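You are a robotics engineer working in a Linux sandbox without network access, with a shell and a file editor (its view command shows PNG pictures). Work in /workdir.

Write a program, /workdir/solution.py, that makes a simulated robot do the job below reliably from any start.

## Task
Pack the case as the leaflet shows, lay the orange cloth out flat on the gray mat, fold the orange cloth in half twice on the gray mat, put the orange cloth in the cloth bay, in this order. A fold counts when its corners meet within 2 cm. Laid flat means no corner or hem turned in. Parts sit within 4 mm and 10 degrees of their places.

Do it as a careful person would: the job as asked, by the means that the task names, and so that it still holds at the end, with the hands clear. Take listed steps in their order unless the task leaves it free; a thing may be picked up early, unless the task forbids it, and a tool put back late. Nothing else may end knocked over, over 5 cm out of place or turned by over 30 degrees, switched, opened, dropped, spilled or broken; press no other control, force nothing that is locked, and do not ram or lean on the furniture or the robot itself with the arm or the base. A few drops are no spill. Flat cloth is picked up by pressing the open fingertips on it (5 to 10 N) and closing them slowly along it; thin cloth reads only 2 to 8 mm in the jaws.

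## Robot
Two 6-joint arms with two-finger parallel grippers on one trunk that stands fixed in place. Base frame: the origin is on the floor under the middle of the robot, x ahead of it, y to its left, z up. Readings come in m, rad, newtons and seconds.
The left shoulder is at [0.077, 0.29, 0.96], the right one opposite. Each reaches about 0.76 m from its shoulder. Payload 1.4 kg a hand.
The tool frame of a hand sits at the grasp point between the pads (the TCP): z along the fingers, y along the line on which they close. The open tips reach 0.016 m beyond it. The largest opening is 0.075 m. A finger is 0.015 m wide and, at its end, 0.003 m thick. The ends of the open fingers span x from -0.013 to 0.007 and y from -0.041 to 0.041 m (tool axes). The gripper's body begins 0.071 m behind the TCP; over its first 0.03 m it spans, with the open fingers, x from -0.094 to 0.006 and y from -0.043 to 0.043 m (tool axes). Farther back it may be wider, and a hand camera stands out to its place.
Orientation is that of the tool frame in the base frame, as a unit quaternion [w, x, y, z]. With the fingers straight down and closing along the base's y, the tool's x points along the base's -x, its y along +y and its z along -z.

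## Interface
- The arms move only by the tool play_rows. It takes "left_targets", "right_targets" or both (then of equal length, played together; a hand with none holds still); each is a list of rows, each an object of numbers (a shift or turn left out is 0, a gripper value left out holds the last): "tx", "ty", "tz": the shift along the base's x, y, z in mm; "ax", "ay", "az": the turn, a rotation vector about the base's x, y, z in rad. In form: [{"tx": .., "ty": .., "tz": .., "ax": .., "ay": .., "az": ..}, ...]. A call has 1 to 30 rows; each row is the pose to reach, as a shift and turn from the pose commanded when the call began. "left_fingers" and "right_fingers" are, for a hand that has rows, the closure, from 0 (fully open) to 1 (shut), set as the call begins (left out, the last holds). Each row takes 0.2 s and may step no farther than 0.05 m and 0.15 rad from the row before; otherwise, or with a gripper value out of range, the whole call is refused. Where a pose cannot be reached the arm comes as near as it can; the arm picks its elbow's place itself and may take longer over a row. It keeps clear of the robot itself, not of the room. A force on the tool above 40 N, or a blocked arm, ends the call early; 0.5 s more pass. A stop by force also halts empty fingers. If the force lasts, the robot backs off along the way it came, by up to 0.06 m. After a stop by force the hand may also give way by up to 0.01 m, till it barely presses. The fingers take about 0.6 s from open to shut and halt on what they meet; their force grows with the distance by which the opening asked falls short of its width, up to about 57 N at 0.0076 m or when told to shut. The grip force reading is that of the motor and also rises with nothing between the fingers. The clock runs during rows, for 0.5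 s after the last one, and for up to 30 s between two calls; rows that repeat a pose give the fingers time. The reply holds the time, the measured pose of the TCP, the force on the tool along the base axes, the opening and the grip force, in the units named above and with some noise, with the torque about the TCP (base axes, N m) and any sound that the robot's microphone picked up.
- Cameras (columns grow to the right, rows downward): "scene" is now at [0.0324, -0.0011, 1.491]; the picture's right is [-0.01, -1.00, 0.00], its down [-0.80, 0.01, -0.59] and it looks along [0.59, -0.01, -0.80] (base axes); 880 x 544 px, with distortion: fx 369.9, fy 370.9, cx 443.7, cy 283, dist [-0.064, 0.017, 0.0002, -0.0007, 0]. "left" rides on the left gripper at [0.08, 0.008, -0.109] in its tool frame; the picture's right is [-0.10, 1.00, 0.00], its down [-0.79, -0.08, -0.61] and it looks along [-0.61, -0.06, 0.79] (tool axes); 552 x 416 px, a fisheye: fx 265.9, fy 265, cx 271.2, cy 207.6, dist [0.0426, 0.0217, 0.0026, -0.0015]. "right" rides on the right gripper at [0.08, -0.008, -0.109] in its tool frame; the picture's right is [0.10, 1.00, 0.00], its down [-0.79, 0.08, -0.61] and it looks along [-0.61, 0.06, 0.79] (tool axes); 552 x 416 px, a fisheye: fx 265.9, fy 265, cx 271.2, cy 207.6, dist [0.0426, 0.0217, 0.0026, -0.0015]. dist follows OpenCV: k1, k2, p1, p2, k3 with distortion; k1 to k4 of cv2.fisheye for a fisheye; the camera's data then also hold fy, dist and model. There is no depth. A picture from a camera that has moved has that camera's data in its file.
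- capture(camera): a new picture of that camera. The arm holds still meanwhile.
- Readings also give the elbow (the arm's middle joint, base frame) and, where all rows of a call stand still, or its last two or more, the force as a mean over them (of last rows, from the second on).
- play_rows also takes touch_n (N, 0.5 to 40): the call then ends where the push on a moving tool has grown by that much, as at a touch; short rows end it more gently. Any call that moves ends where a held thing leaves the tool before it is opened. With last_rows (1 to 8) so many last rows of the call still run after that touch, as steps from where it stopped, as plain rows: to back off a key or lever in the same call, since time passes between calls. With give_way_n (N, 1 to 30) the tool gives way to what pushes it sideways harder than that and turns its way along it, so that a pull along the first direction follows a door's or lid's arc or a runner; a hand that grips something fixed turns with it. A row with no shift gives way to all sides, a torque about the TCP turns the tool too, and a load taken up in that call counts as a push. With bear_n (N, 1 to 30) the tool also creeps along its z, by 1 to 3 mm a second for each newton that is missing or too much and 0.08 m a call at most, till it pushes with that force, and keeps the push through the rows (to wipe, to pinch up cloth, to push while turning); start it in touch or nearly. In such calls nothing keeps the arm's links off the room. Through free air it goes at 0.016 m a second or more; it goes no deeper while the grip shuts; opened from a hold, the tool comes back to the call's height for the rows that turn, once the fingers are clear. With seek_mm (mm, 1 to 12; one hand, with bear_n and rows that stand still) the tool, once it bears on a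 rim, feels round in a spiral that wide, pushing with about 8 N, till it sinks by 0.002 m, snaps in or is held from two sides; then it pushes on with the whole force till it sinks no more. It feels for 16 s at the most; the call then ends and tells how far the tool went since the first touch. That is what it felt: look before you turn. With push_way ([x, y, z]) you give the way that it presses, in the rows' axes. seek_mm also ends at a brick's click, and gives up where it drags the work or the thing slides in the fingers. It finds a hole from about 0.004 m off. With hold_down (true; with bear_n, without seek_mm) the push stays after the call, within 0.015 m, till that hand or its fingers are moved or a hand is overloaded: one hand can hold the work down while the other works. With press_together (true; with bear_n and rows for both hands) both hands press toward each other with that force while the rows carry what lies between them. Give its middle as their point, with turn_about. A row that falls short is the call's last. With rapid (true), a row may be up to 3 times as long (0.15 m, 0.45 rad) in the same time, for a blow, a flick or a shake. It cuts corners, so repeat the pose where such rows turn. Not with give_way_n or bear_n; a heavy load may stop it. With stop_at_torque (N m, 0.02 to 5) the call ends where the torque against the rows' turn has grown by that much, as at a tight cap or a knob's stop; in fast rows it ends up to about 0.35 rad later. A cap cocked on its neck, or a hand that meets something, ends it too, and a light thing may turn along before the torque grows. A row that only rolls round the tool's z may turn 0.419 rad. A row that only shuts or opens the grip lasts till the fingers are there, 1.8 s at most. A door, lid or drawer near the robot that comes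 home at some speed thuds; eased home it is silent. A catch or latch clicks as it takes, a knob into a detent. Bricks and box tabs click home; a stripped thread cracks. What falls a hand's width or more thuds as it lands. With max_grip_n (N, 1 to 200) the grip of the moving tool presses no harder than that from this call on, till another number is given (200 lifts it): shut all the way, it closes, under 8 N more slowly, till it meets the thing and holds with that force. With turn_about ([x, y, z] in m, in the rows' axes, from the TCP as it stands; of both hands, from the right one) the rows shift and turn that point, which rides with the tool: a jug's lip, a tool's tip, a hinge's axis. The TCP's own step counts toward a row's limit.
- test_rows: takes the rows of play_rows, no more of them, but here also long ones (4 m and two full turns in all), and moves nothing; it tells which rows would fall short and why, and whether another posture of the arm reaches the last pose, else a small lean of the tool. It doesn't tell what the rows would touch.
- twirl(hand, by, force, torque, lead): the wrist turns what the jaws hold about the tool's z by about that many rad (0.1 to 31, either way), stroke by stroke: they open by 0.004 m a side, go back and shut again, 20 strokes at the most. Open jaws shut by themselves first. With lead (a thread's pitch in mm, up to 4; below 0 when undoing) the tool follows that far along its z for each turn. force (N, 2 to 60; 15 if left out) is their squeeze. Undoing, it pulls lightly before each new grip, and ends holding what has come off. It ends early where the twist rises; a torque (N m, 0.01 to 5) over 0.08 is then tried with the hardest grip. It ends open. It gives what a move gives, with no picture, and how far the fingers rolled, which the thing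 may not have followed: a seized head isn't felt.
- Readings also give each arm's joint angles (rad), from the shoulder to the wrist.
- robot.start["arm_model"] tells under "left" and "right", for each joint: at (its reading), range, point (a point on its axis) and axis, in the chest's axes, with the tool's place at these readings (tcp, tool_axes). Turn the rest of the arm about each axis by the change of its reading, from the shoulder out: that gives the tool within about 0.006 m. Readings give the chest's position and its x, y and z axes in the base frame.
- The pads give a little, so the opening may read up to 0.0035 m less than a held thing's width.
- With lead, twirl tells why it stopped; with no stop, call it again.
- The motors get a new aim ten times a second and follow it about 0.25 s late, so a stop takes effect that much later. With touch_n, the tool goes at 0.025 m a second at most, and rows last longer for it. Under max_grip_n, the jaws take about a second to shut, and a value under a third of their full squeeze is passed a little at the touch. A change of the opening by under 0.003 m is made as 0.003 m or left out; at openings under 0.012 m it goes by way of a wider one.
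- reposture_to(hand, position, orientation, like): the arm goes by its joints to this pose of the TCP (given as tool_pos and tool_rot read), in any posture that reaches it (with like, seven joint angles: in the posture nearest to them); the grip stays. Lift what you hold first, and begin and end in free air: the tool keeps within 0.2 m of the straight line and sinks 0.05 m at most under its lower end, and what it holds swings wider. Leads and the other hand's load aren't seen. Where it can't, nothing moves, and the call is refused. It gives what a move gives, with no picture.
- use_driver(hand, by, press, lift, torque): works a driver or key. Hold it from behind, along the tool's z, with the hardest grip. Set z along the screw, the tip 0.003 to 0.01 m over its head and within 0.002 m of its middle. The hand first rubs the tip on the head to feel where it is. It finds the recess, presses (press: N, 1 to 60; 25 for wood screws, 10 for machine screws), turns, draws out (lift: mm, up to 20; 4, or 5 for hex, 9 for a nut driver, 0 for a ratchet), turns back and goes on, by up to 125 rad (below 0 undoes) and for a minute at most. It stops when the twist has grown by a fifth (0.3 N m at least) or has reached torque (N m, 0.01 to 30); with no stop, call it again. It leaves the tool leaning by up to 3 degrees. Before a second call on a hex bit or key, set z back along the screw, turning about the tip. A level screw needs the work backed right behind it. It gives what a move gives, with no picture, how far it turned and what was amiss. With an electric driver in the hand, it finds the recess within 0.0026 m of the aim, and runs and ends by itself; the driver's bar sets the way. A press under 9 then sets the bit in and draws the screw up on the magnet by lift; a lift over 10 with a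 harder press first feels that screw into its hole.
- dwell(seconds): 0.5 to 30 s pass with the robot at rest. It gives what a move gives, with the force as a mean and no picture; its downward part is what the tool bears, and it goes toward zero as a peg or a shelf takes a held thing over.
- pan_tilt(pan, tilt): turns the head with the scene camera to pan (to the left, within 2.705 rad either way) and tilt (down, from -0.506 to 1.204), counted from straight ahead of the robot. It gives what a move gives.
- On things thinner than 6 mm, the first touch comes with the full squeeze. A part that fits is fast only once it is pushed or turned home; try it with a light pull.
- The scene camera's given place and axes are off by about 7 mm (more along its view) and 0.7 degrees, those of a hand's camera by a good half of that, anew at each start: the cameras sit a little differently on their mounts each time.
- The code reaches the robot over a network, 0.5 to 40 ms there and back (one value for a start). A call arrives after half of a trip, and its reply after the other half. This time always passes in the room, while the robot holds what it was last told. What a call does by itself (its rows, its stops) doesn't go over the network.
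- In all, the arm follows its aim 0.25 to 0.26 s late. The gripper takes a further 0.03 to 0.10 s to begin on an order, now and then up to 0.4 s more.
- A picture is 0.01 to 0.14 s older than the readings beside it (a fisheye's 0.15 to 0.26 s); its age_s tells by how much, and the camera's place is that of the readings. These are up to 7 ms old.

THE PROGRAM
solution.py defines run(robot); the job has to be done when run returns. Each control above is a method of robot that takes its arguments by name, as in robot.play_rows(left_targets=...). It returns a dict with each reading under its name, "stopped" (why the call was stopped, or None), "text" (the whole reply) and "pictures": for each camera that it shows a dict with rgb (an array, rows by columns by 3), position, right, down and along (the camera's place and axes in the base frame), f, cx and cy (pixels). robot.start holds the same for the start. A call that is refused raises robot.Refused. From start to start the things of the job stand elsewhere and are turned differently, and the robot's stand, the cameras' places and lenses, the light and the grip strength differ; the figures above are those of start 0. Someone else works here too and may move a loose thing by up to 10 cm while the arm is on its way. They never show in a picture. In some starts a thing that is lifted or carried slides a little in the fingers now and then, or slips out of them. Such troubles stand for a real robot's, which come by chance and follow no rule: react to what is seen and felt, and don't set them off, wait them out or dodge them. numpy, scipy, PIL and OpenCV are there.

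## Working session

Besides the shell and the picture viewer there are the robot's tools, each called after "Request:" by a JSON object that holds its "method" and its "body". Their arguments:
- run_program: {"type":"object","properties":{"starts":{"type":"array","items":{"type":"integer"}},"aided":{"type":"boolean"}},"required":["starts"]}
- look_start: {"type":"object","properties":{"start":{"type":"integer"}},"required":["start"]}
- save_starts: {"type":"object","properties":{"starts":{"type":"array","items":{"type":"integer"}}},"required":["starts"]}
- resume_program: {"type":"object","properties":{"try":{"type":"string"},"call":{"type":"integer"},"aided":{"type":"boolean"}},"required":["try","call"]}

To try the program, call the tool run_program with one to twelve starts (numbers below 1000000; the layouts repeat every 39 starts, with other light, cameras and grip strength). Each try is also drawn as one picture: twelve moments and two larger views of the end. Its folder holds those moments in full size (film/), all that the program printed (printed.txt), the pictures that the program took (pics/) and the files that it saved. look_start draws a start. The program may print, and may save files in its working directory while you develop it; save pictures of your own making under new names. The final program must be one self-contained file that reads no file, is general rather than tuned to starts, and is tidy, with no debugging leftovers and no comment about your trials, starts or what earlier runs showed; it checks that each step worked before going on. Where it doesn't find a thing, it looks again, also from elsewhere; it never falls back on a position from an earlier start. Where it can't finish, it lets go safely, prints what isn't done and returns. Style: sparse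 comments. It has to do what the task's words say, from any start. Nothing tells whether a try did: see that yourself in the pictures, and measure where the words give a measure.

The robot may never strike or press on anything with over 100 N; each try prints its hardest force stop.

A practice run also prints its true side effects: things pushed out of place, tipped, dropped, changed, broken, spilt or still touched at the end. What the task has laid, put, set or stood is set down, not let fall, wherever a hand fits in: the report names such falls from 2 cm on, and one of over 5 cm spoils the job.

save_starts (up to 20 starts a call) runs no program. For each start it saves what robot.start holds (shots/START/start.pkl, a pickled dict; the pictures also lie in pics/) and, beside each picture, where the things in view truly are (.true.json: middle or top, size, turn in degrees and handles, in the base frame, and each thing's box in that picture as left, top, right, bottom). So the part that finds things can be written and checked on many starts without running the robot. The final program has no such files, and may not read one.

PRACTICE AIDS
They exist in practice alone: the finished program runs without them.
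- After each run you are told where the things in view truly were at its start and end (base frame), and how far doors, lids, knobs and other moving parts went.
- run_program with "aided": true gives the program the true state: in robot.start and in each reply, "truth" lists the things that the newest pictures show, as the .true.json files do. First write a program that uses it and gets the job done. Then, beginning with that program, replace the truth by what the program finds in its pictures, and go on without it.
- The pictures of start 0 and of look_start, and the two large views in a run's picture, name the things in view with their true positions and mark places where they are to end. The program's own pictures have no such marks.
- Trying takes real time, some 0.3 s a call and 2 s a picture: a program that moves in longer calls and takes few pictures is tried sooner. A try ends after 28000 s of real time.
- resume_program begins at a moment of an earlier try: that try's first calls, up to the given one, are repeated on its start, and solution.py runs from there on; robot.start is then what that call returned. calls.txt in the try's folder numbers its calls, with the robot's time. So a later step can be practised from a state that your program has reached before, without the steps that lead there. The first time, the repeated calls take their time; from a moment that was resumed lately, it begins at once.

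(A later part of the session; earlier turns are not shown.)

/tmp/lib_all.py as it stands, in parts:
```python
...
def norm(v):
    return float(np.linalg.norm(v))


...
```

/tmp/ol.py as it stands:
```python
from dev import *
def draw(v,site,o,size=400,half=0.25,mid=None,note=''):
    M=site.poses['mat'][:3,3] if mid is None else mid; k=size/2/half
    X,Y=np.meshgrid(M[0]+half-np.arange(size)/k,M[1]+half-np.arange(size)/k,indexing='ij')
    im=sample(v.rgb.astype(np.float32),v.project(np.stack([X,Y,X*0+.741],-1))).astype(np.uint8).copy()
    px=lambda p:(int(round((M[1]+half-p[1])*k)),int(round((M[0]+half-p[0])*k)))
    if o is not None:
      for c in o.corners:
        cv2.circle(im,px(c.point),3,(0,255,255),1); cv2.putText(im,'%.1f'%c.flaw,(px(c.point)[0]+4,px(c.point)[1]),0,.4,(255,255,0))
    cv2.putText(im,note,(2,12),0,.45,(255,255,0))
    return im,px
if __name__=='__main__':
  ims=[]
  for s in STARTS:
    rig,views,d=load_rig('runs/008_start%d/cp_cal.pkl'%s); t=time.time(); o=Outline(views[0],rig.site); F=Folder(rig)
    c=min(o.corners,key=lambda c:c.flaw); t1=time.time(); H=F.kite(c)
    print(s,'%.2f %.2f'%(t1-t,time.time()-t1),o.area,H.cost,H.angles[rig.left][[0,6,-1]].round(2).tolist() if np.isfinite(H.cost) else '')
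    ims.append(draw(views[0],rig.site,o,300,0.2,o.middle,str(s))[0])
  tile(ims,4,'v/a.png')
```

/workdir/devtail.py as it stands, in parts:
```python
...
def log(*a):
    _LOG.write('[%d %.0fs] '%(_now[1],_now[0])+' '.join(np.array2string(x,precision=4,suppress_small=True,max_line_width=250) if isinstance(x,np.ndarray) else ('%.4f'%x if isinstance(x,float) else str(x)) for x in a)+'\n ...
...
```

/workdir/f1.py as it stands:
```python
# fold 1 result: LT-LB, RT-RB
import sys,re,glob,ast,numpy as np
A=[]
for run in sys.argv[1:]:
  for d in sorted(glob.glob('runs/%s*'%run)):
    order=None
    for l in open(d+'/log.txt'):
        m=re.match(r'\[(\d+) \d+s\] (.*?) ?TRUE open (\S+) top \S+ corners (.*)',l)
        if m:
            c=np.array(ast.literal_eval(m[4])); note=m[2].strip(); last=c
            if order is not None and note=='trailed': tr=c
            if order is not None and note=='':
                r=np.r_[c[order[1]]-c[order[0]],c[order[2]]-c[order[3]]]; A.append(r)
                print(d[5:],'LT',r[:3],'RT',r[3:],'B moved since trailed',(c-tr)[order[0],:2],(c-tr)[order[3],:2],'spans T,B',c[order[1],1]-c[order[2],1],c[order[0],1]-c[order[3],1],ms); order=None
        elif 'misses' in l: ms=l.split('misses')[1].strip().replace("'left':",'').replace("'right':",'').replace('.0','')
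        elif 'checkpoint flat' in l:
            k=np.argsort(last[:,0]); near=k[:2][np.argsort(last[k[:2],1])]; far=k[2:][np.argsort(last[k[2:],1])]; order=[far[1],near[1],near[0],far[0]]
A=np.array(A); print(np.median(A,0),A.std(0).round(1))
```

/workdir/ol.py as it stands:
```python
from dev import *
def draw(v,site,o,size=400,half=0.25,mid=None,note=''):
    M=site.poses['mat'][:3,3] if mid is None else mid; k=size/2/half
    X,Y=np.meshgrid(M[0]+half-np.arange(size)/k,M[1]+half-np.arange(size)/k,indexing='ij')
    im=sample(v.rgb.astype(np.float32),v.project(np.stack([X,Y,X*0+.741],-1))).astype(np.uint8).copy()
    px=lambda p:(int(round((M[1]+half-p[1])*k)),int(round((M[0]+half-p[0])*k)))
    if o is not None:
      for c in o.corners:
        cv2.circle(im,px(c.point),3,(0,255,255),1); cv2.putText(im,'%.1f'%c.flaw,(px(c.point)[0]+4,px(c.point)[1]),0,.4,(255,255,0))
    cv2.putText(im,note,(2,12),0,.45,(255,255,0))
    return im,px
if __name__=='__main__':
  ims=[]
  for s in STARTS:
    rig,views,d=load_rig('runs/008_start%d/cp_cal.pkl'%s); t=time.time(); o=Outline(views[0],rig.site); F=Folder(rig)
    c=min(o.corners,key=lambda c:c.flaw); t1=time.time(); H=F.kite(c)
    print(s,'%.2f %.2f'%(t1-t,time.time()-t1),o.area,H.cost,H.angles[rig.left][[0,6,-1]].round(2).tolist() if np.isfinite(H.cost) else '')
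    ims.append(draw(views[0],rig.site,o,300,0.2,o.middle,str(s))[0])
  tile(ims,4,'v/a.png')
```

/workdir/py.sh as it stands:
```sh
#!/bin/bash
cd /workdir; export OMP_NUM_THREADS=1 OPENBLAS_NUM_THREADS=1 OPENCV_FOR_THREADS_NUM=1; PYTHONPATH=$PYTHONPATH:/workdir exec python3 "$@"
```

```bash
cd /workdir; python3 rel.py 049 | sed 's/| top[^|]*//g; s/| hel[^|]*//g'; for s in 0 1 4 7 8 11 14 19 25 32 33 35; do echo "== $s"; grep -E "checkpoint|BADFOLD|SETB" runs/049_start$s/printed.txt | cut -c1-80 | tr '\n' ';'; echo; done
```

```text
049_start0  BAD L122 273 131 261 {4.2@12} | arr -8,-1,1 14,-64,51 21,-70,36 [83] | arr -8,-1,1 14,-55,52 22,-61,37 [77] | - -8,-1,1 -18,4,1 -5,-1,7 [18] L140 119 141 132 | shu -8,0,1 -19,4,0 -7,-3,6 [19] | bay -9,-1,1 -17,-1,0 -8,-13,7 [17]
049_start1  {3.1@8} | arr -7,6,2 -6,-32,38 2,-46,39 [64] | arr -7,9,2 -7,-30,39 0,-43,37 [63] | - -8,9,3 -9,5,16 -1,-3,23 [24] L140 134 130 133 | shu -9,8,4 -9,4,18 -3,-5,21 [22] | bay -9,10,4 -8,5,19 -19,-24,18 [38] | - -9,10,4 -8,5,19 -19,-24,18 [38] L147 131 150 131 BAD
049_start11  {2.4@57} | arr 0,3,3 20,-3,8 3,-39,28 [48] | arr -1,3,3 11,7,5 3,-22,27 [37] | - -2,4,2 8,8,5 10,11,9 [17] L141 129 133 125 | shu -2,4,1 5,9,6 12,11,11 [19] | bay -5,1,3 -4,3,4 5,5,9 [12]
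049_start14  {7.3@23} L125 210 121 266 BAD L127 274 130 262 {2.4@19} | arr 2,-1,5 -6,-8,34 12,-30,38 [49] | arr 2,-1,5 -7,-6,33 14,-22,37 [45] | - 0,-1,2 -6,10,4 5,-2,7 [16] L134 124 135 137 | shu 1,0,1 -6,11,3 4,2,6 [13] | bay -1,0,1 -4,11,3 4,5,6 [12]
049_start19  {2.8@50} | arr -1,4,0 9,-53,24 22,-59,10 [67] | - -3,5,2 2,9,15 5,6,17 [18] L139 134 127 138 | shu -3,5,1 3,10,14 5,6,16 [17] | - -3,5,1 2,10,14 4,6,16 [17] L132 136 132 127 | shu -3,5,1 2,10,14 4,6,16 [17] | - -3,4,1 1,8,14 4,5,16 [17] L137 136 132 129 | shu -4,4,1 1,9,13 3,5,16 [17] | - -3,4,1 1,9,13 4,6,15 [16] L131 135 132 128 | shu -3,4,1 1,9,13 4,5,15 [16] | - -4,4,1 0,9,13 3,6,16 [17] L129 135 131 124 | shu -4,4,1 0,8,13 2,5,15 [15] | - -4,4,1 0,9,13 2,6,15 [16] L126 135 132 126 | shu -4,4,1 1,9,13 2,6,15 [16] | - -4,4,1 1,8,12 2,4,14 [14] L136 135 131 137 | shu -4,4,1 0,7,12 2,4,14 [14] | bay -5,6,3 1,7,10 -2,-4,9 [12] | - -5,6,3 1,7,10 -2,-4,9 [12] L137 129 138 140 BAD
049_start25  {2.7@13} | arr 0,-1,1 2,-7,31 14,-43,32 [55] | arr 0,-1,1 3,-2,30 15,-39,31 [52] | - -1,-2,1 0,10,4 4,0,5 [12] L129 130 124 138 | shu -2,-1,1 -3,10,5 2,-1,4 [12] | bay -3,-5,2 1,1,4 5,-11,4 [12]
049_start32  {3.4@10} | arr -7,5,0 -2,-2,28 5,-9,29 [34] | arr -7,5,0 0,11,29 7,5,30 [33] | arr -7,5,0 0,14,29 7,7,31 [34] | - -11,5,0 -7,16,3 0,10,9 [17] L141 138 125 134 | shu -11,5,0 -9,15,3 -4,2,11 [17] | bay -14,0,0 -11,2,3 -7,-13,9 [17]
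049_start33  {2.4@49} | arr 4,-9,2 3,-34,42 24,-54,41 [71] | arr 4,-8,1 1,-26,43 22,-44,41 [64] | - 3,-9,2 -8,0,8 0,-11,12 [16] L127 128 129 132 | shu 3,-9,2 -8,-1,5 1,-11,7 [13] | bay 3,-9,1 -6,-8,2 -1,-20,5 [20]
049_start35  {2.8@6} | arr 5,-9,6 5,1,23 21,-26,42 [53] | - 5,-7,3 -2,-3,1 14,0,18 [23] L128 131 119 119 | shu 6,-6,3 -1,-1,1 13,-8,19 [24] | bay 7,-3,3 -1,1,4 12,-10,16 [22]
049_start4  {2.7@13} | arr -7,3,5 23,7,4 2,-28,26 [46] | - -9,3,3 15,8,8 12,12,9 [25] L133 134 140 119 | shu -11,4,4 12,8,8 12,13,11 [25] | bay -11,5,4 12,9,8 12,13,10 [25] | - -11,5,4 12,9,8 12,13,10 [25] L132 135 140 123 | shu -12,3,4 10,9,9 9,13,11 [24] | bay -16,3,5 4,6,9 5,5,10 [21]
049_start7  {2.9@10} | arr 1,-4,2 -2,-20,44 14,-40,46 [62] | arr 1,-3,3 -3,-16,44 13,-37,45 [59] | arr 1,-3,3 -3,-15,44 13,-36,46 [59] | - 0,-3,2 -8,7,1 1,-3,5 [14] L133 117 140 130 | shu -1,-2,2 -9,7,0 -2,-4,4 [13] | bay -1,0,2 -7,6,1 -2,-6,4 [13] | - -1,0,2 -7,6,1 -2,-6,4 [13] L134 129 142 136 BAD L129 275 126 261 {3.4@18} | arr -8,3,0 7,-33,56 18,-32,51 [68] | - -12,2,2 -7,6,7 3,3,13 [18] L134 135 132 128 | shu -12,2,1 -7,7,6 2,3,13 [18]
== 0

== 1

== 4

== 7

== 8

== 11

== 14

== 19

== 25

== 32

== 33

== 35
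```

```bash
cd /workdir; python3 f1.py 049; cat rel.py; cat devtail.py | head -150
```

```text
049_start0 LT [0 0 1] RT [10  5  1] B moved since trailed [-19  -1] [6 2] spans T,B 255 260 { [-12, 6],  [-12, 2]}
049_start0 LT [-7 -2  1] RT [-2 -1  2] B moved since trailed [-8  1] [-16   2] spans T,B 261 262 { [-13, -1],  [-5, -4]}
049_start1 LT [-6  1  0] RT [1 1 1] B moved since trailed [-11  -1] [-23   0] spans T,B 258 258 { [-8, -1],  [-13, -3]}
049_start11 LT [2 3 3] RT [-3  8  1] B moved since trailed [-19  -1] [-16  -1] spans T,B 260 265 { [-1, -7],  [4, -13]}
049_start14 LT [  3 -11   1] RT [ -4 -10   0] B moved since trailed [-21   1] [-11   0] spans T,B 261 262 { [2, 18],  [-7, 15]}
049_start14 LT [3 0 3] RT [-1 -3  0] B moved since trailed [-17  -2] [-18   0] spans T,B 263 260 { [-3, 8],  [-4, 4]}
049_start19 LT [0 5 0] RT [-1  4  1] B moved since trailed [-18   0] [-20  -1] spans T,B 261 260 { [-1, -4],  [-2, -6]}
049_start25 LT [ 2 -1  1] RT [-5  0  1] B moved since trailed [-22   0] [-14   1] spans T,B 260 261 { [-18, 5],  [-13, -1]}
049_start32 LT [-6  4  0] RT [-2  4  1] B moved since trailed [-12  -4] [-16   1] spans T,B 257 257 { [-13, -6],  [-14, -8]}
049_start33 LT [ 4 -7  1] RT [-1 -8  0] B moved since trailed [-24   2] [-13   3] spans T,B 258 257 { [-7, 6],  [-9, 7]}
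049_start35 LT [ 1 -6  2] RT [-6  1  0] B moved since trailed [-20   1] [-11  -1] spans T,B 253 260 { [4, 15],  [-8, 16]}
049_start4 LT [-5 -1  4] RT [-1  3  0] B moved since trailed [-12   0] [-20   1] spans T,B 256 260 { [0, -2],  [-2, -3]}
049_start7 LT [ 3 -4  1] RT [ 2 -6  0] B moved since trailed [-18   1] [-16   1] spans T,B 263 261 { [-8, 7],  [-0, 5]}
049_start7 LT [-7  2  0] RT [-4  6  1] B moved since trailed [-13   0] [-17   0] spans T,B 257 261 { [-3, -5],  [-5, -3]}
[ 0.5 -0.5  1.  -1.5  1.   1. ] [4.1 4.3 1.2 3.8 5.2 0.6]
# corners relative to the bottom one (LB), in stack order LT RT RB, from fold 2 on
import sys,re,glob,ast,numpy as np
for run in sys.argv[1:]:
  for d in sorted(glob.glob('runs/%s*'%run)):
    rows=[];order=None;out=''
    for l in open(d+'/log.txt'):
        m=re.match(r'\[(\d+) \d+s\] (.*?) ?TRUE open (\S+) top \S+ corners (.*)',l)
        if m:
            c=np.array(ast.literal_eval(m[4])); note=m[2].strip(); last=c
            if order is not None and np.linalg.norm(c[:,None]-c,axis=2).max()<200 and note!='trailed':
                r=c[order]-c[order[0]]; out+=' | %s %s [%d]'%(note[:3] or '-',' '.join('%d,%d,%d'%tuple(p) for p in r[1:]),np.linalg.norm(c[:,None]-c,axis=2).max())
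        elif 'checkpoint flat' in l:
            k=np.argsort(last[:,0]); near=k[:2][np.argsort(last[k[:2],1])]; far=k[2:][np.argsort(last[k[2:],1])]; order=[far[1],near[1],near[0],far[0]]
        elif 'BADFOLD' in l: order=None; out+=' BAD'
        elif order is not None and '  shut' in l and 'f1' in seen: w=l.split(); out+=' {%.1f@%d}'%(float(w[-2])*1000,float(w[-1]))
        elif order is not None and ' area' in l and l.strip().endswith(']') and out: out+=' L'+l.strip().split('[')[-1][:-1].replace('  ',' ')
        if 'checkpoint' in l: seen=l.split()[3]
    if out: print(d[5:],out)

# ---- dev only ----
import pickle, time as _time, traceback, os
_LOG=open('log.txt','w')
_now=[0.0,0]
def log(*a):
    _LOG.write('[%d %.0fs] '%(_now[1],_now[0])+' '.join(np.array2string(x,precision=4,suppress_small=True,max_line_width=250) if isinstance(x,np.ndarray) else ('%.4f'%x if isinstance(x,float) else str(x)) for x in a)+'\n'); _LOG.flush()
class Tap:
    def __init__(s,robot):
        s.r=robot; s.start=robot.start; s.Refused=robot.Refused; s.rec=[]; s.truth=robot.start.get('truth'); s.hook=None
    def __getattr__(s,n):
        f=getattr(s.r,n)
        def g(**k):
            _now[1]+=1
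            r=f(**k); _now[0]=r.get('time',_now[0])
            if r.get('truth'): s.truth=r['truth']
            if r.get('stopped'): log('  STOP',r['stopped'][:250])
            for l in r.get('text','').split('\n'):
                if 'as far as the arm' in l and n!='test_rows': log('  SHORT',l[:200])
            s.rec.append((n,k,r)); return r
        return g
def checkpoint(name,rig,**extra):
    rb=rig.robot; rig.robot=None
    try: pickle.dump((_now[1],dict(site=rig.site.__dict__,fix=rig.scene_fix,arms={n:{k:v for k,v in a.__dict__.items() if k!='chain'} for n,a in rig.arms.items()},start=rb.start0 if 'start0' in rb.__dict__ else rb.start,extra=extra)),open('cp_%s.pkl'%name,'wb'))
    finally: rig.robot=rb
    log('checkpoint',name,'call',_now[1])
def restore(robot,path):
    n,d=pickle.load(open(path,'rb')); now=robot.start; robot.start=d['start']; robot.start0=d['start']; rig=Rig(robot); _now[1]=n
    rig.site=Site.__new__(Site); rig.site.__dict__.update(d['site']); rig.scene_fix=d['fix']
    for k,a in rig.arms.items():
        a.__dict__.update(d['arms'][k])
        if 'aimed' not in d['arms'][k]: a.rest_at(a.command)
    return rig,d['extra']
_V={}; _look=Rig.look; _scene=Rig.scene
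def _keep(rig,v):
    _V[_now[1]]=pack_views([v])[0]; _V['site']=rig.site.__dict__; return v
Rig.look=lambda self,*a,**k:_keep(self,_look(self,*a,**k))
Rig.scene=lambda self,*a,**k:_keep(self,_scene(self,*a,**k))
MAIN=run
def run(robot):
    robot=Tap(robot); t=_time.time()
    try: experiment(robot)
    except DevStop: log("DEVSTOP")
    except Exception:
        log(traceback.format_exc()); print(traceback.format_exc()[-600:])
    finally:
        log('wall',_time.time()-t); pickle.dump((robot.start,robot.rec),open('rec.pkl','wb')); pickle.dump(_V,open('views.pkl','wb'))
def pack_views(views): return [{k:v for k,v in w.__dict__.items() if k not in ('_tones','shades')} for w in views]
def unpack_views(ds):
    out=[]
    for d in ds:
        v=View.__new__(View); v.__dict__.update(d); v._tones={}; v.shades=None; out.append(v)
    return out
START=int(os.path.basename(os.getcwd()).split('start')[-1]) if 'start' in os.path.basename(os.getcwd()) else -1
def quick(robot):
    """calibration from the 008 runs, without the tour"""
    if not os.path.exists('/workdir/runs/008_start%d/cp_cal.pkl'%START):
        rig=Rig(robot); rig.calibrate(); T0[0]=_now[0]; return rig
    n,d=pickle.load(open('/workdir/runs/008_start%d/cp_cal.pkl'%START,'rb')); rig=Rig(robot)
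    rig.site=Site.__new__(Site); rig.site.__dict__.update(d['site']); rig.scene_fix=d['fix']
    for k,a in rig.arms.items():
        for key in ('errors','cov','mount'): setattr(a,key,d['arms'][k][key])
    rig.go({arm: shifted(arm.T, (0, 0, max(0.0, 0.97 - arm.at[2]))) for arm in rig.arms.values()}, OPEN)
    rig.park(rig.arms.values()); rig.face(apply(rig.site.poses['mat'],(0,-0.06,TABLE_Z)))
    return rig
def true_cloth(rig,note=''):
    T=rig.robot.truth; m=[t for t in rig.robot.start.get('truth',T) if t['name']=='gray mat'][0]['top']
    c=[t for t in T if t['name']=='orange cloth']
    if not c: log(note,'cloth not in truth'); return None,None
    c=c[0]; own=np.array(c['own_corners'])-(m[0],m[1],0)
    log(note,'TRUE open',c['lies_open'],'top',c['top_z'],'corners',(own-(0,0,TABLE_Z)).round(3).__mul__(1000).astype(int).tolist())
    D=np.sort(np.linalg.norm(own[:,None]-own,axis=2)[np.triu_indices(4,1)])
    if D[1]<0.06: log(note,'MEET',(D[D<0.1]*1000).round(1))
    M=rig.site.poses['mat']
    return apply(M,own),apply(M,np.array(c['centre'])-(m[0],m[1],0))
PICS=0
HOOK=None
def peek(H,note,arms=()):
    if PICS and (PICS is True or PICS==1 or note in PICS):
        H.rig.scene(); true_cloth(H.rig,note)
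        for a in arms: H.rig.robot.capture(camera=a.name)

class DevStop(Exception): pass
def DEVSTOP(): raise DevStop()
T0=[0.0]; LIMIT=420
def packed_bodies(rig):
    P=Packer(rig); return [p.body(P.goal(p))[::3] for p in P.parts]

def thaw(robot,n):
    """go on from a resumed moment that has no checkpoint"""
    _,d=pickle.load(open('/workdir/runs/008_start%d/cp_cal.pkl'%START,'rb')); robot.start=d['start']; robot.start0=d['start']; rig=Rig(robot); _now[1]=n
    rig.site=Site.__new__(Site); rig.site.__dict__.update(d['site']); rig.scene_fix=d['fix']
    r=robot.dwell(seconds=0.5); T0[0]=_now[0]
    for k,a in rig.arms.items():
        for key in ('errors','cov','mount'): setattr(a,key,d['arms'][k][key])
        a.take(r); a.rest_at(a.read)
    return rig
INSPECT=False
def inspect(H,quad):
    if not INSPECT: return
    rig=H.rig; arm=rig.left; c=quad[3].point
    for yaw,lean,off in ((0,0,(0.02,-0.02)),(-1.2,0,(0.02,-0.03)),(-0.7,-0.3,(0.01,-0.02))):
        T=nib_poses(c+(*off,0.035),vec(yaw,lean,0))[0]
        if arm.ease(T)<0: log('inspect out of reach',yaw); continue
        rig.go({arm:shifted(T,0.05*UP)},OPEN); rig.move(arm,[T],rest=1); rig.look(arm); log('INSPECT',_now[1],yaw); rig.move(arm,[shifted(T,0.05*UP)])
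    H.stand_by([arm])
FORCE_REDO=[]
```

```bash
cd /workdir; cat osheet.py rsheet.py sv.sh; ls runs/049_start4/pics | tail -30; tail -42 runs/049_start4/printed.txt | cut -c1-200
```

```text
# osheet.py out cols size run[:calls] ...  top-down scene views with outline corners and true corners
from ol import *
import re,ast
out,cols,size=sys.argv[1],int(sys.argv[2]),int(sys.argv[3]); ims=[]
for a in sys.argv[4:]:
    run,_,calls=a.partition(':'); run='runs/'+run; V=pickle.load(open(run+'/views.pkl','rb')); site=Site.__new__(Site); site.__dict__.update(V.pop('site')); txt=open(run+'/log.txt').read()
    for n in ([int(c) for c in calls.split(',')] if calls else [n for n in V if not V[n]['fisheye']]):
        v=unpack_views([V[n]])[0]; o=Outline(v,site); m=re.search(r'\[%d \d+s\].*TRUE open (\S+) top \S+ corners (.*)'%n,txt)
        half=float(os.environ.get('HALF',0.25)); mid=o.middle if 'HALF' in os.environ and o.area>0.001 else None
        im,px=draw(v,site,None if 'NOC' in os.environ else o,size,half,mid,note='%s:%d %s'%(run.split('start')[-1],n,m[1][:4] if m else ''))
        if m:
            for k,c in enumerate(ast.literal_eval(m[2])): p=px(apply(site.poses['mat'],vec(*c)/1000)); cv2.drawMarker(im,p,(0,0,255),0,6); cv2.putText(im,str(k),(p[0]-10,p[1]+12),0,.4,(80,80,255))
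        ims.append(im)
    while not calls and len(ims)%cols: ims.append(ims[0]*0)
tile(ims,cols,out)
import sys,cv2,pickle,numpy as np
# rsheet.py run out cols size call[:x0,y0,x1,y1] ...   (call numbers as in log.txt, from rec.pkl; env OFF = first call of a resumed run)
import os
run,out,cols,size=sys.argv[1],sys.argv[2],int(sys.argv[3]),int(sys.argv[4]); off=int(os.environ.get('OFF',0))
start,rec=pickle.load(open(run+'/rec.pkl','rb')); ims=[]; crop=None
args=sys.argv[5:]
if args and args[0]=='all': args=[str(i+1+off)+(args[1] if len(args)>1 else '') for i,r in enumerate(rec) if r[0]=='capture']
for n in args:
    if ':' in n: n,c=n.split(':'); crop=list(map(int,c.split(','))) if c else None
    im=list(rec[int(n)-1-off][2]['pictures'].values())[0]['rgb'][...,::-1]
    if crop: im=im[crop[1]:crop[3],crop[0]:crop[2]]
    h=size*3//4; s=min(size/im.shape[1],h/im.shape[0]); im=cv2.resize(np.ascontiguousarray(im),None,fx=s,fy=s,interpolation=cv2.INTER_AREA if s<1 else cv2.INTER_CUBIC)
    o=np.zeros((h,size,3),np.uint8); o[:im.shape[0],:im.shape[1]]=im[:h,:size]; cv2.putText(o,n,(3,14),0,.5,(0,255,255),1); ims.append(o)
while len(ims)%cols: ims.append(ims[0]*0)
cv2.imwrite(out,np.vstack([np.hstack(ims[i:i+cols]) for i in range(0,len(ims),cols)]))
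#!/bin/bash
# sv.sh RUNNO cols size : top-down views at the surveys (area lines) of each start
a=""; for d in runs/$1_*; do c=$(grep -E "s\]  TRUE" $d/log.txt | sed 's/^\[\([0-9]*\) .*/\1/' | tail -${LAST:-99} | tr '\n' ',' | sed 's/,$//'); a="$a $(basename $d):$c"; done
rm -f v/a.png; ./py.sh osheet.py v/a.png $2 $3 $a 2>&1 | tail -3
179_left.json
179_left.png
181_scene.json
181_scene.png
183_scene.json
183_scene.png
193_scene.json
193_scene.png
196_right.json
196_right.png
197_left.json
197_left.png
207_scene.json
207_scene.png
208_right.json
208_right.png
219_scene.json
219_scene.png
221_scene.json
221_scene.png
224_right.json
224_right.png
225_left.json
225_left.png
235_scene.json
235_scene.png
236_right.json
236_right.png
247_scene.json
247_scene.png
```

```bash
cd /workdir; for s in 4 11 1 35 0 33; do echo "== $s"; sed -n '/checkpoint f1/,$p' runs/049_start$s/log.txt | grep -E "TRUE|extent|shut" | head -14 | cut -c1-150 | awk '{print $1,$3,$4,$5}' | tr '\n' ';'; echo; done
```

```text
== 4
[149 shut left 0.0027;[150 shut TRUE open;[150 shut MEET [4.7;[153 extent [-130.3 1.1];[153 top TRUE open;[155 extent [-120.2 3.3];[155 arrived TRUE open;[164 TRUE open 0.2500;[176 shut right 0.0008;[177 shut TRUE open;[177 shut MEET [;[188 bay TRUE open;[190 TRUE open 0.2500;[202 shut right 0.0016;
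== 11
[227 shut left 0.0024;[228 shut TRUE open;[228 shut MEET [;[231 extent [-139.5 9.6];[231 top TRUE open;[233 extent [-123.4 9.7];[233 arrived TRUE open;[235 extent [-116.1 12.6];[235 arrived TRUE open;[244 TRUE open 0.2500;[256 shut right 0.0022;[257 shut TRUE open;[257 shut MEET [;[268 bay TRUE open;
== 1
[243 shut left 0.0031;[244 shut TRUE open;[244 shut MEET [2.2;[247 extent [-106.1 4.1];[247 top TRUE open;[249 extent [-126.4 6.4];[249 arrived TRUE open;[251 extent [-121.2 14.5];[251 arrived TRUE open;[260 TRUE open 0.2600;[272 shut right 0.0017;[273 shut TRUE open;[273 shut MEET [11.2;[284 bay TRUE open;
== 35
[269 shut left 0.0028;[270 shut TRUE open;[270 shut MEET [3.7;[273 extent [-138.1 1.6];[273 top TRUE open;[275 extent [-119.5 8.4];[275 arrived TRUE open;[284 TRUE open 0.2300;[296 shut right 0.0021;[297 shut TRUE open;[297 shut MEET [;[308 bay TRUE open;
== 0
[186 shut left 0.0042;[187 shut TRUE open;[187 shut MEET [5.;[190 extent [-129.7 9.5];[190 top TRUE open;[192 extent [-121.3 10.4];[192 arrived TRUE open;[194 extent [-114.8 10.4];[194 arrived TRUE open;[203 TRUE open 0.2600;[215 shut right 0.0021;[216 shut TRUE open;[216 shut MEET [;[227 bay TRUE open;
== 33
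[118 shut left 0.0024;[119 shut TRUE open;[119 shut MEET [9.;[122 extent [-136. 4.3];[122 top TRUE open;[124 extent [-126.4 5.;[124 arrived TRUE open;[126 extent [-121.3 5.2];[126 arrived TRUE open;[135 TRUE open 0.2500;[147 shut right 0.0024;[148 shut TRUE open;[148 shut MEET [;[159 bay TRUE open;
```

```bash
cd /workdir; NOC=1 HALF=0.16 ./py.sh osheet.py v/a.png 6 300 049_start4:150,153,155,164,177,188 049_start11:228,231,233,235,244,268 049_start1:244,247,249,251,260,284 049_start35:270,273,275,284,297,308 049_start0:187,190,192,194,203,227 2>&1 | tail -3
```

```text
(no output)
```

View /workdir/v/a.png

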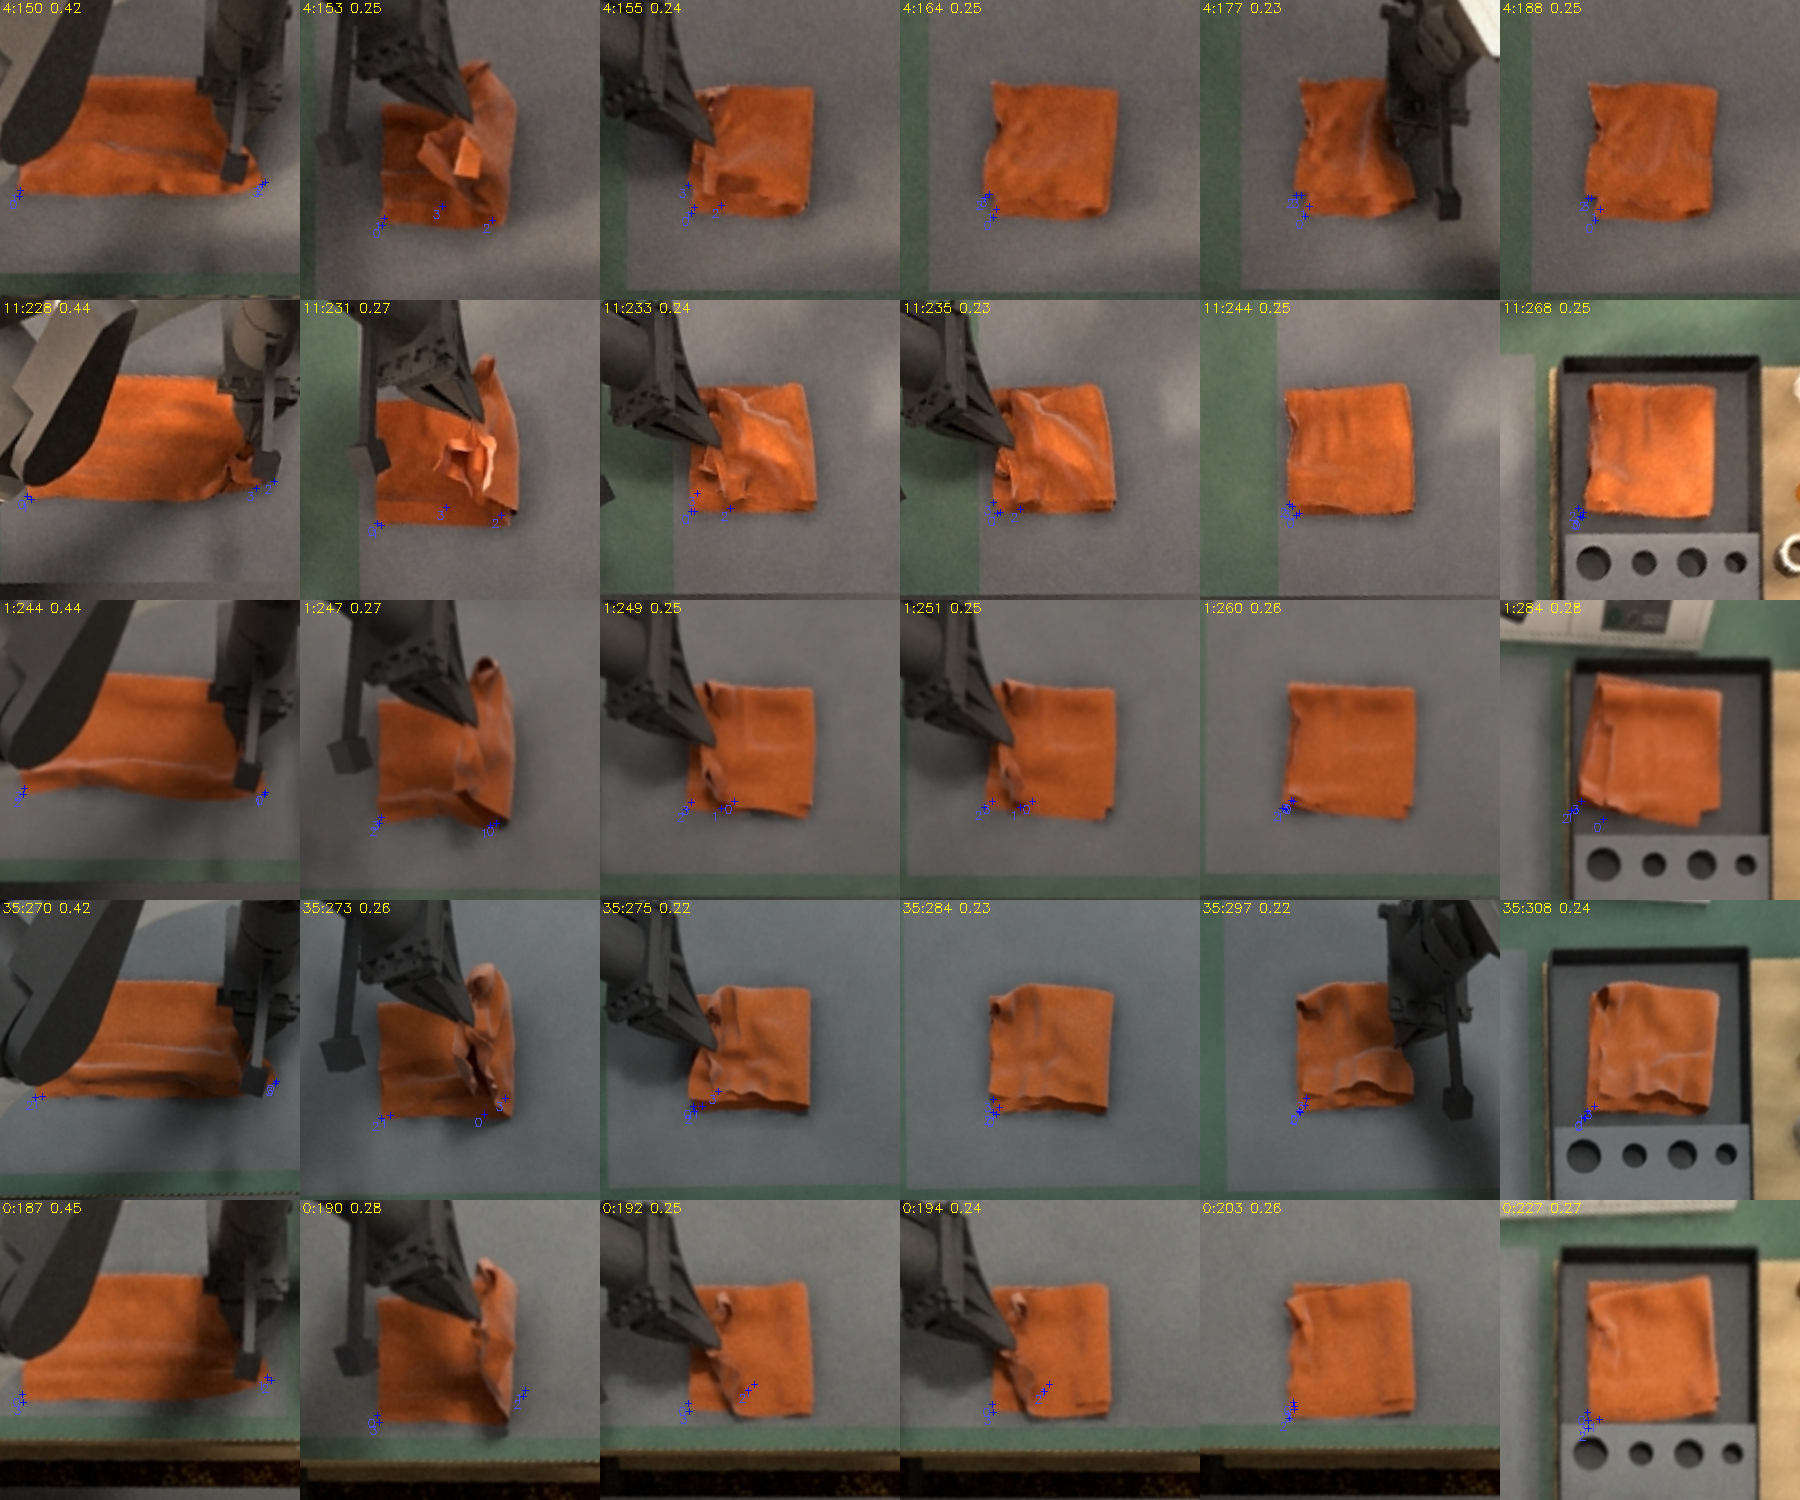

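```bash
cd /workdir; grep -l INSPECT runs/*/log.txt | head -20; cat > /tmp/cl.py <<'E'
import sys,pickle,re,cv2,numpy as np
ims=[]
for s in (4,11,1,35,0,33,32,14):
    run='runs/049_start%d'%s
    start,rec=pickle.load(open(run+'/rec.pkl','rb'))
    n=int(re.search(r'checkpoint f2 call (\d+)',open(run+'/log.txt').read())[1])
    k=[i for i in range(n,len(rec)) if rec[i][0]=='capture' and rec[i][1]['camera']=='left'][0]
    im=list(rec[k][2]['pictures'].values())[0]['rgb'][...,::-1].copy()
    im=im[60:360,80:480]; im=cv2.resize(im,None,fx=1.1,fy=1.1,interpolation=cv2.INTER_CUBIC); cv2.putText(im,'%d:%d'%(s,k+1),(3,14),0,.5,(0,255,255),1); ims.append(im)
cv2.imwrite('v/a.png',np.vstack([np.hstack(ims[i:i+4]) for i in (0,4)]))
E
python3 /tmp/cl.py
```

```text
runs/044_start15/log.txt
runs/044_start16/log.txt
runs/044_start17/log.txt
runs/044_start18/log.txt
runs/044_start20/log.txt
runs/044_start21/log.txt
runs/044_start23/log.txt
runs/044_start24/log.txt
runs/044_start29/log.txt
```

View /workdir/v/a.png

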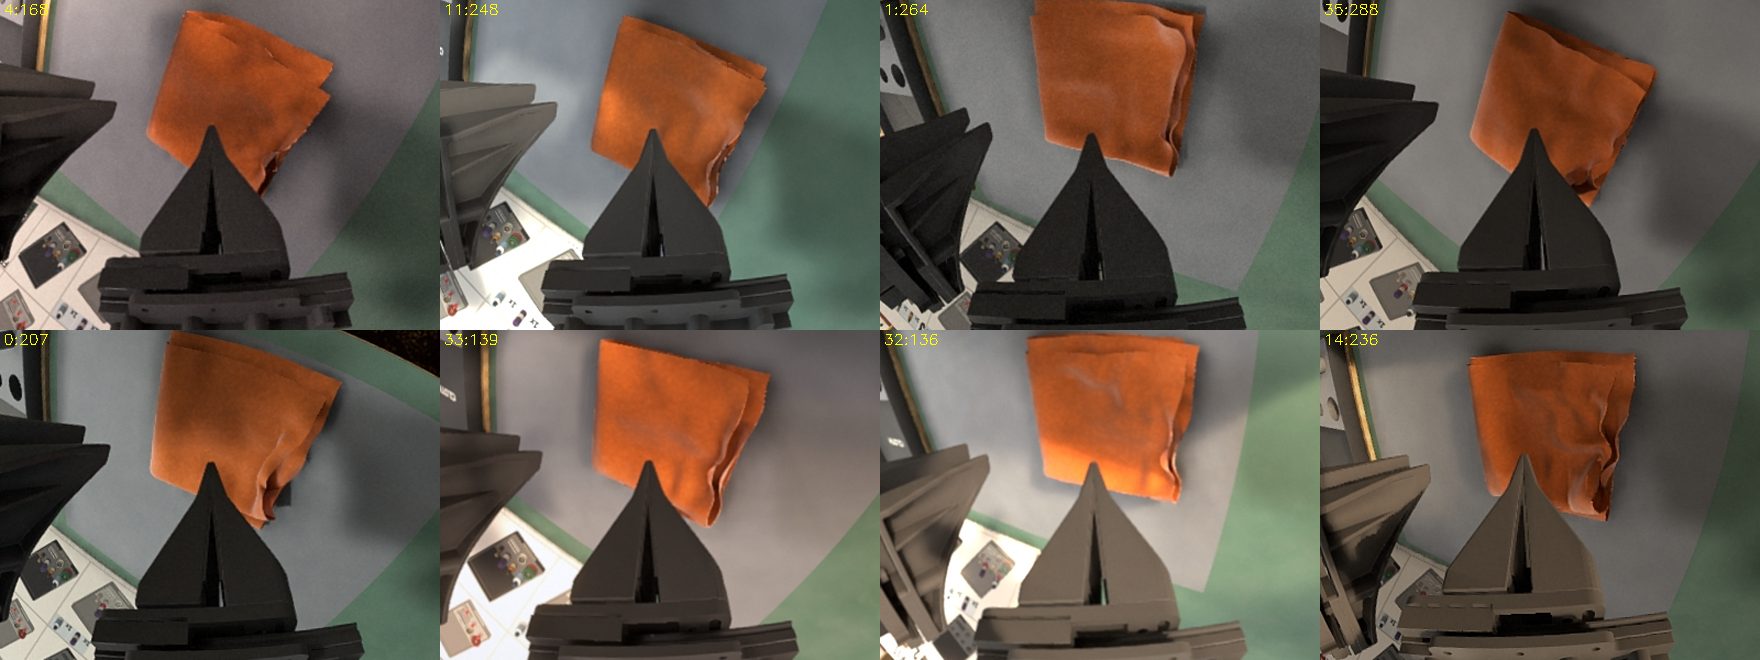

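```bash
cd /workdir; cat > /tmp/sk.py <<'E'
import sys,re,glob,ast,numpy as np
R=[]
for run in sys.argv[1:]:
  for d in sorted(glob.glob('runs/%s*'%run)):
    order=None; st=None
    for l in open(d+'/log.txt'):
        m=re.match(r'\[(\d+) \d+s\] (.*?) ?TRUE open (\S+) top \S+ corners (.*)',l)
        if m:
            c=np.array(ast.literal_eval(m[4])); note=m[2].strip(); last=c
            if st is not None and order is not None:
                st.setdefault(note or 'end',c[order])
                if not note:
                    b,e=st['begin'],st['end']
                    if np.linalg.norm(e[:,None]-e,axis=2).max()<45:
                        sk=(e[2,0]+e[3,0]-e[0,0]-e[1,0])/2
                        mv=lambda k,i:(st[k][i]-b[i])[:,:2].mean(0) if k in st else np.full(2,np.nan)
                        tilt=(b[2,0]+b[3,0]-b[0,0]-b[1,0])/2
                        print(d[5:].ljust(12),'skew %5.1f'%sk,'tilt %5.1f'%tilt,'Lmove shut',mv('shut',[0,1]),'top',mv('top',[0,1]),'end',mv('end',[0,1]),'Rshut',mv('shut',[2,3]),'pos',b[0,:2],st['ang'],st['miss'])
                    st=None
        elif 'checkpoint flat' in l:
            k=np.argsort(last[:,0]); near=k[:2][np.argsort(last[k[:2],1])]; far=k[2:][np.argsort(last[k[2:],1])]; order=[far[1],near[1],near[0],far[0]]
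        elif 'checkpoint f1' in l and order is not None: st={'begin':last[order]}
        elif st is not None and '] press ' in l: st['ang']=re.search(r'\], (\[.*\])\)',l)[1].replace(' ','')
        elif st is not None and 'carried' in l: st['miss']=re.search(r'miss (\[.*?\])',l)[1]
E
python3 /tmp/sk.py 045 046 047 048 049
```

```text
045_start0   skew   5.0 tilt   1.5 Lmove shut [0.5 1. ] top [1. 4.] end [-4.  14.5] Rshut [14.5  2.5] pos [-156   74] [-0.0,0.0,-0.02],[-0.0,0.0,0.7] [-2.5 -2.2 -1.8]
045_start1   skew  14.0 tilt   7.0 Lmove shut [1.  1.5] top [1.5 6.5] end [-1.5  8.5] Rshut [8.5 3. ] pos [-119  103] [0.04,0.0,-0.02],[0.04,0.0,0.7] [-0.2 -2.8 -0.5]
045_start14  skew  16.0 tilt -12.5 Lmove shut [0.5 0.5] top [0.5 2.5] end [ 2.5 23.5] Rshut [9. 3.] pos [-105   94] [-0.05,0.0,-0.02],[-0.05,0.0,0.7] [ 1.5 -2.8 -2. ]
045_start14  skew  -3.0 tilt   3.5 Lmove shut [0. 0.] top [1.  1.5] end [0.5 4. ] Rshut [8.5 1.5] pos [-119  110] [0.0,0.0,-0.02],[0.0,0.0,0.7] [-1.7 -0.7 -1.2]
045_start19  skew  -1.5 tilt  13.0 Lmove shut [0.5 1. ] top [1. 5.] end [-1.   5.5] Rshut [10.  1.] pos [-174   86] [0.05,0.0,-0.02],[0.05,0.0,0.7] [-0.8 -3.3 -0.8]
045_start33  skew  10.5 tilt  28.0 Lmove shut [ 0.  -0.5] top [ 0.  -0.5] end [-2.5  0. ] Rshut [14.  5.] pos [-91  89] [0.09,0.0,-0.02],[0.09,0.0,0.7] [-2.3 -1.8  0.9]
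045_start4   skew  21.0 tilt -21.0 Lmove shut [0. 0.] top [0.5 1.5] end [-2. 18.] Rshut [24.5  0.5] pos [-95 142] [-0.06,0.0,-0.02],[-0.06,0.0,0.7] [-2.8 -1.7 -1.1]
045_start7   skew  -3.0 tilt  -2.0 Lmove shut [1.  0.5] top [1.  0.5] end [-1.   2.5] Rshut [11.5  3. ] pos [-123  168] [0.02,0.0,-0.02],[0.02,0.0,0.7] [-2.3 -2.  -2.2]
049_start0   skew  -7.5 tilt   3.5 Lmove shut [0.5 1.5] top [1.5 9. ] end [ 1.5 10.5] Rshut [18.5  0.5] pos [-158   80] [0.02,0.0,-0.02],[0.02,0.0,0.7] [-1.3 -1.4 -2.4]
049_start1   skew  -1.0 tilt -11.5 Lmove shut [0.5 0.5] top [1.  1.5] end [ 2. 12.] Rshut [10.5  1. ] pos [-105  100] [-0.04,0.0,-0.02],[-0.04,0.0,0.7] [-2.7 -2.  -1.4]
049_start11  skew  10.0 tilt   4.5 Lmove shut [ 0.5 -0.5] top [-1.   9.5] end [-4.   9.5] Rshut [ 8.  10.5] pos [-65 167] [0.02,0.0,-0.02],[0.02,0.0,0.7] [-0.1 -1.5 -0.8]
049_start14  skew  -0.5 tilt  -1.0 Lmove shut [ 1. -1.] top [1.  4.5] end [-0.5  5.5] Rshut [12. -1.] pos [-108  114] [-0.01,0.0,-0.02],[-0.01,0.0,0.7] [-2.2 -3.3 -1.1]
049_start19  skew   5.0 tilt  -3.5 Lmove shut [ 0.5 -0.5] top [0.5 5. ] end [-0.5  6. ] Rshut [10.   1.5] pos [-155   75] [-0.03,0.0,-0.02],[-0.03,0.0,0.7] [-2.4 -3.4 -2. ]
049_start25  skew   2.5 tilt   8.5 Lmove shut [0.5 0. ] top [ 0.5 -0.5] end [-1.5 -0.5] Rshut [13.5  0.5] pos [-148   95] [0.03,0.0,-0.02],[0.03,0.0,0.7] [-0.7 -2.6  0.3]
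049_start32  skew   2.0 tilt  -6.0 Lmove shut [1. 2.] top [2.  7.5] end [-0.5  7.5] Rshut [15.   4.5] pos [-65 141] [-0.02,0.0,-0.02],[-0.02,0.0,0.7] [-1.2 -2.4 -2.1]
049_start33  skew  -5.5 tilt   9.5 Lmove shut [ 0.  -0.5] top [0.  3.5] end [-0.5  4. ] Rshut [16.5  0.5] pos [-83  88] [0.04,0.0,-0.02],[0.04,0.0,0.7] [-1.3 -1.3 -0.9]
049_start35  skew   3.5 tilt -10.5 Lmove shut [ 1.  -0.5] top [ 2.5 -1.5] end [3.  0.5] Rshut [24.  3.] pos [-100  105] [-0.05,0.0,-0.02],[-0.05,0.0,0.7] [-1.3 -0.6 -2.9]
049_start4   skew  18.0 tilt  -9.0 Lmove shut [0.5 1. ] top [1.  1.5] end [-1.  3.] Rshut [19.5 -1. ] pos [-92 126] [-0.04,0.0,-0.02],[-0.04,0.0,0.7] [-1.5 -1.2 -1.8]
049_start7   skew  -3.5 tilt   5.5 Lmove shut [0.5 0. ] top [0.5 2.5] end [-1.5  3.5] Rshut [ 7.  -0.5] pos [-119  166] [0.03,0.0,-0.02],[0.03,0.0,0.7] [-2.7 -3.3 -1.6]
049_start7   skew   4.0 tilt  -8.5 Lmove shut [ 1. -1.] top [0.5 0.5] end [-1.5  3. ] Rshut [20.  -1.5] pos [-108  155] [-0.02,0.0,-0.02],[-0.02,0.0,0.7] [-0.8 -4.4 -0.3]
```

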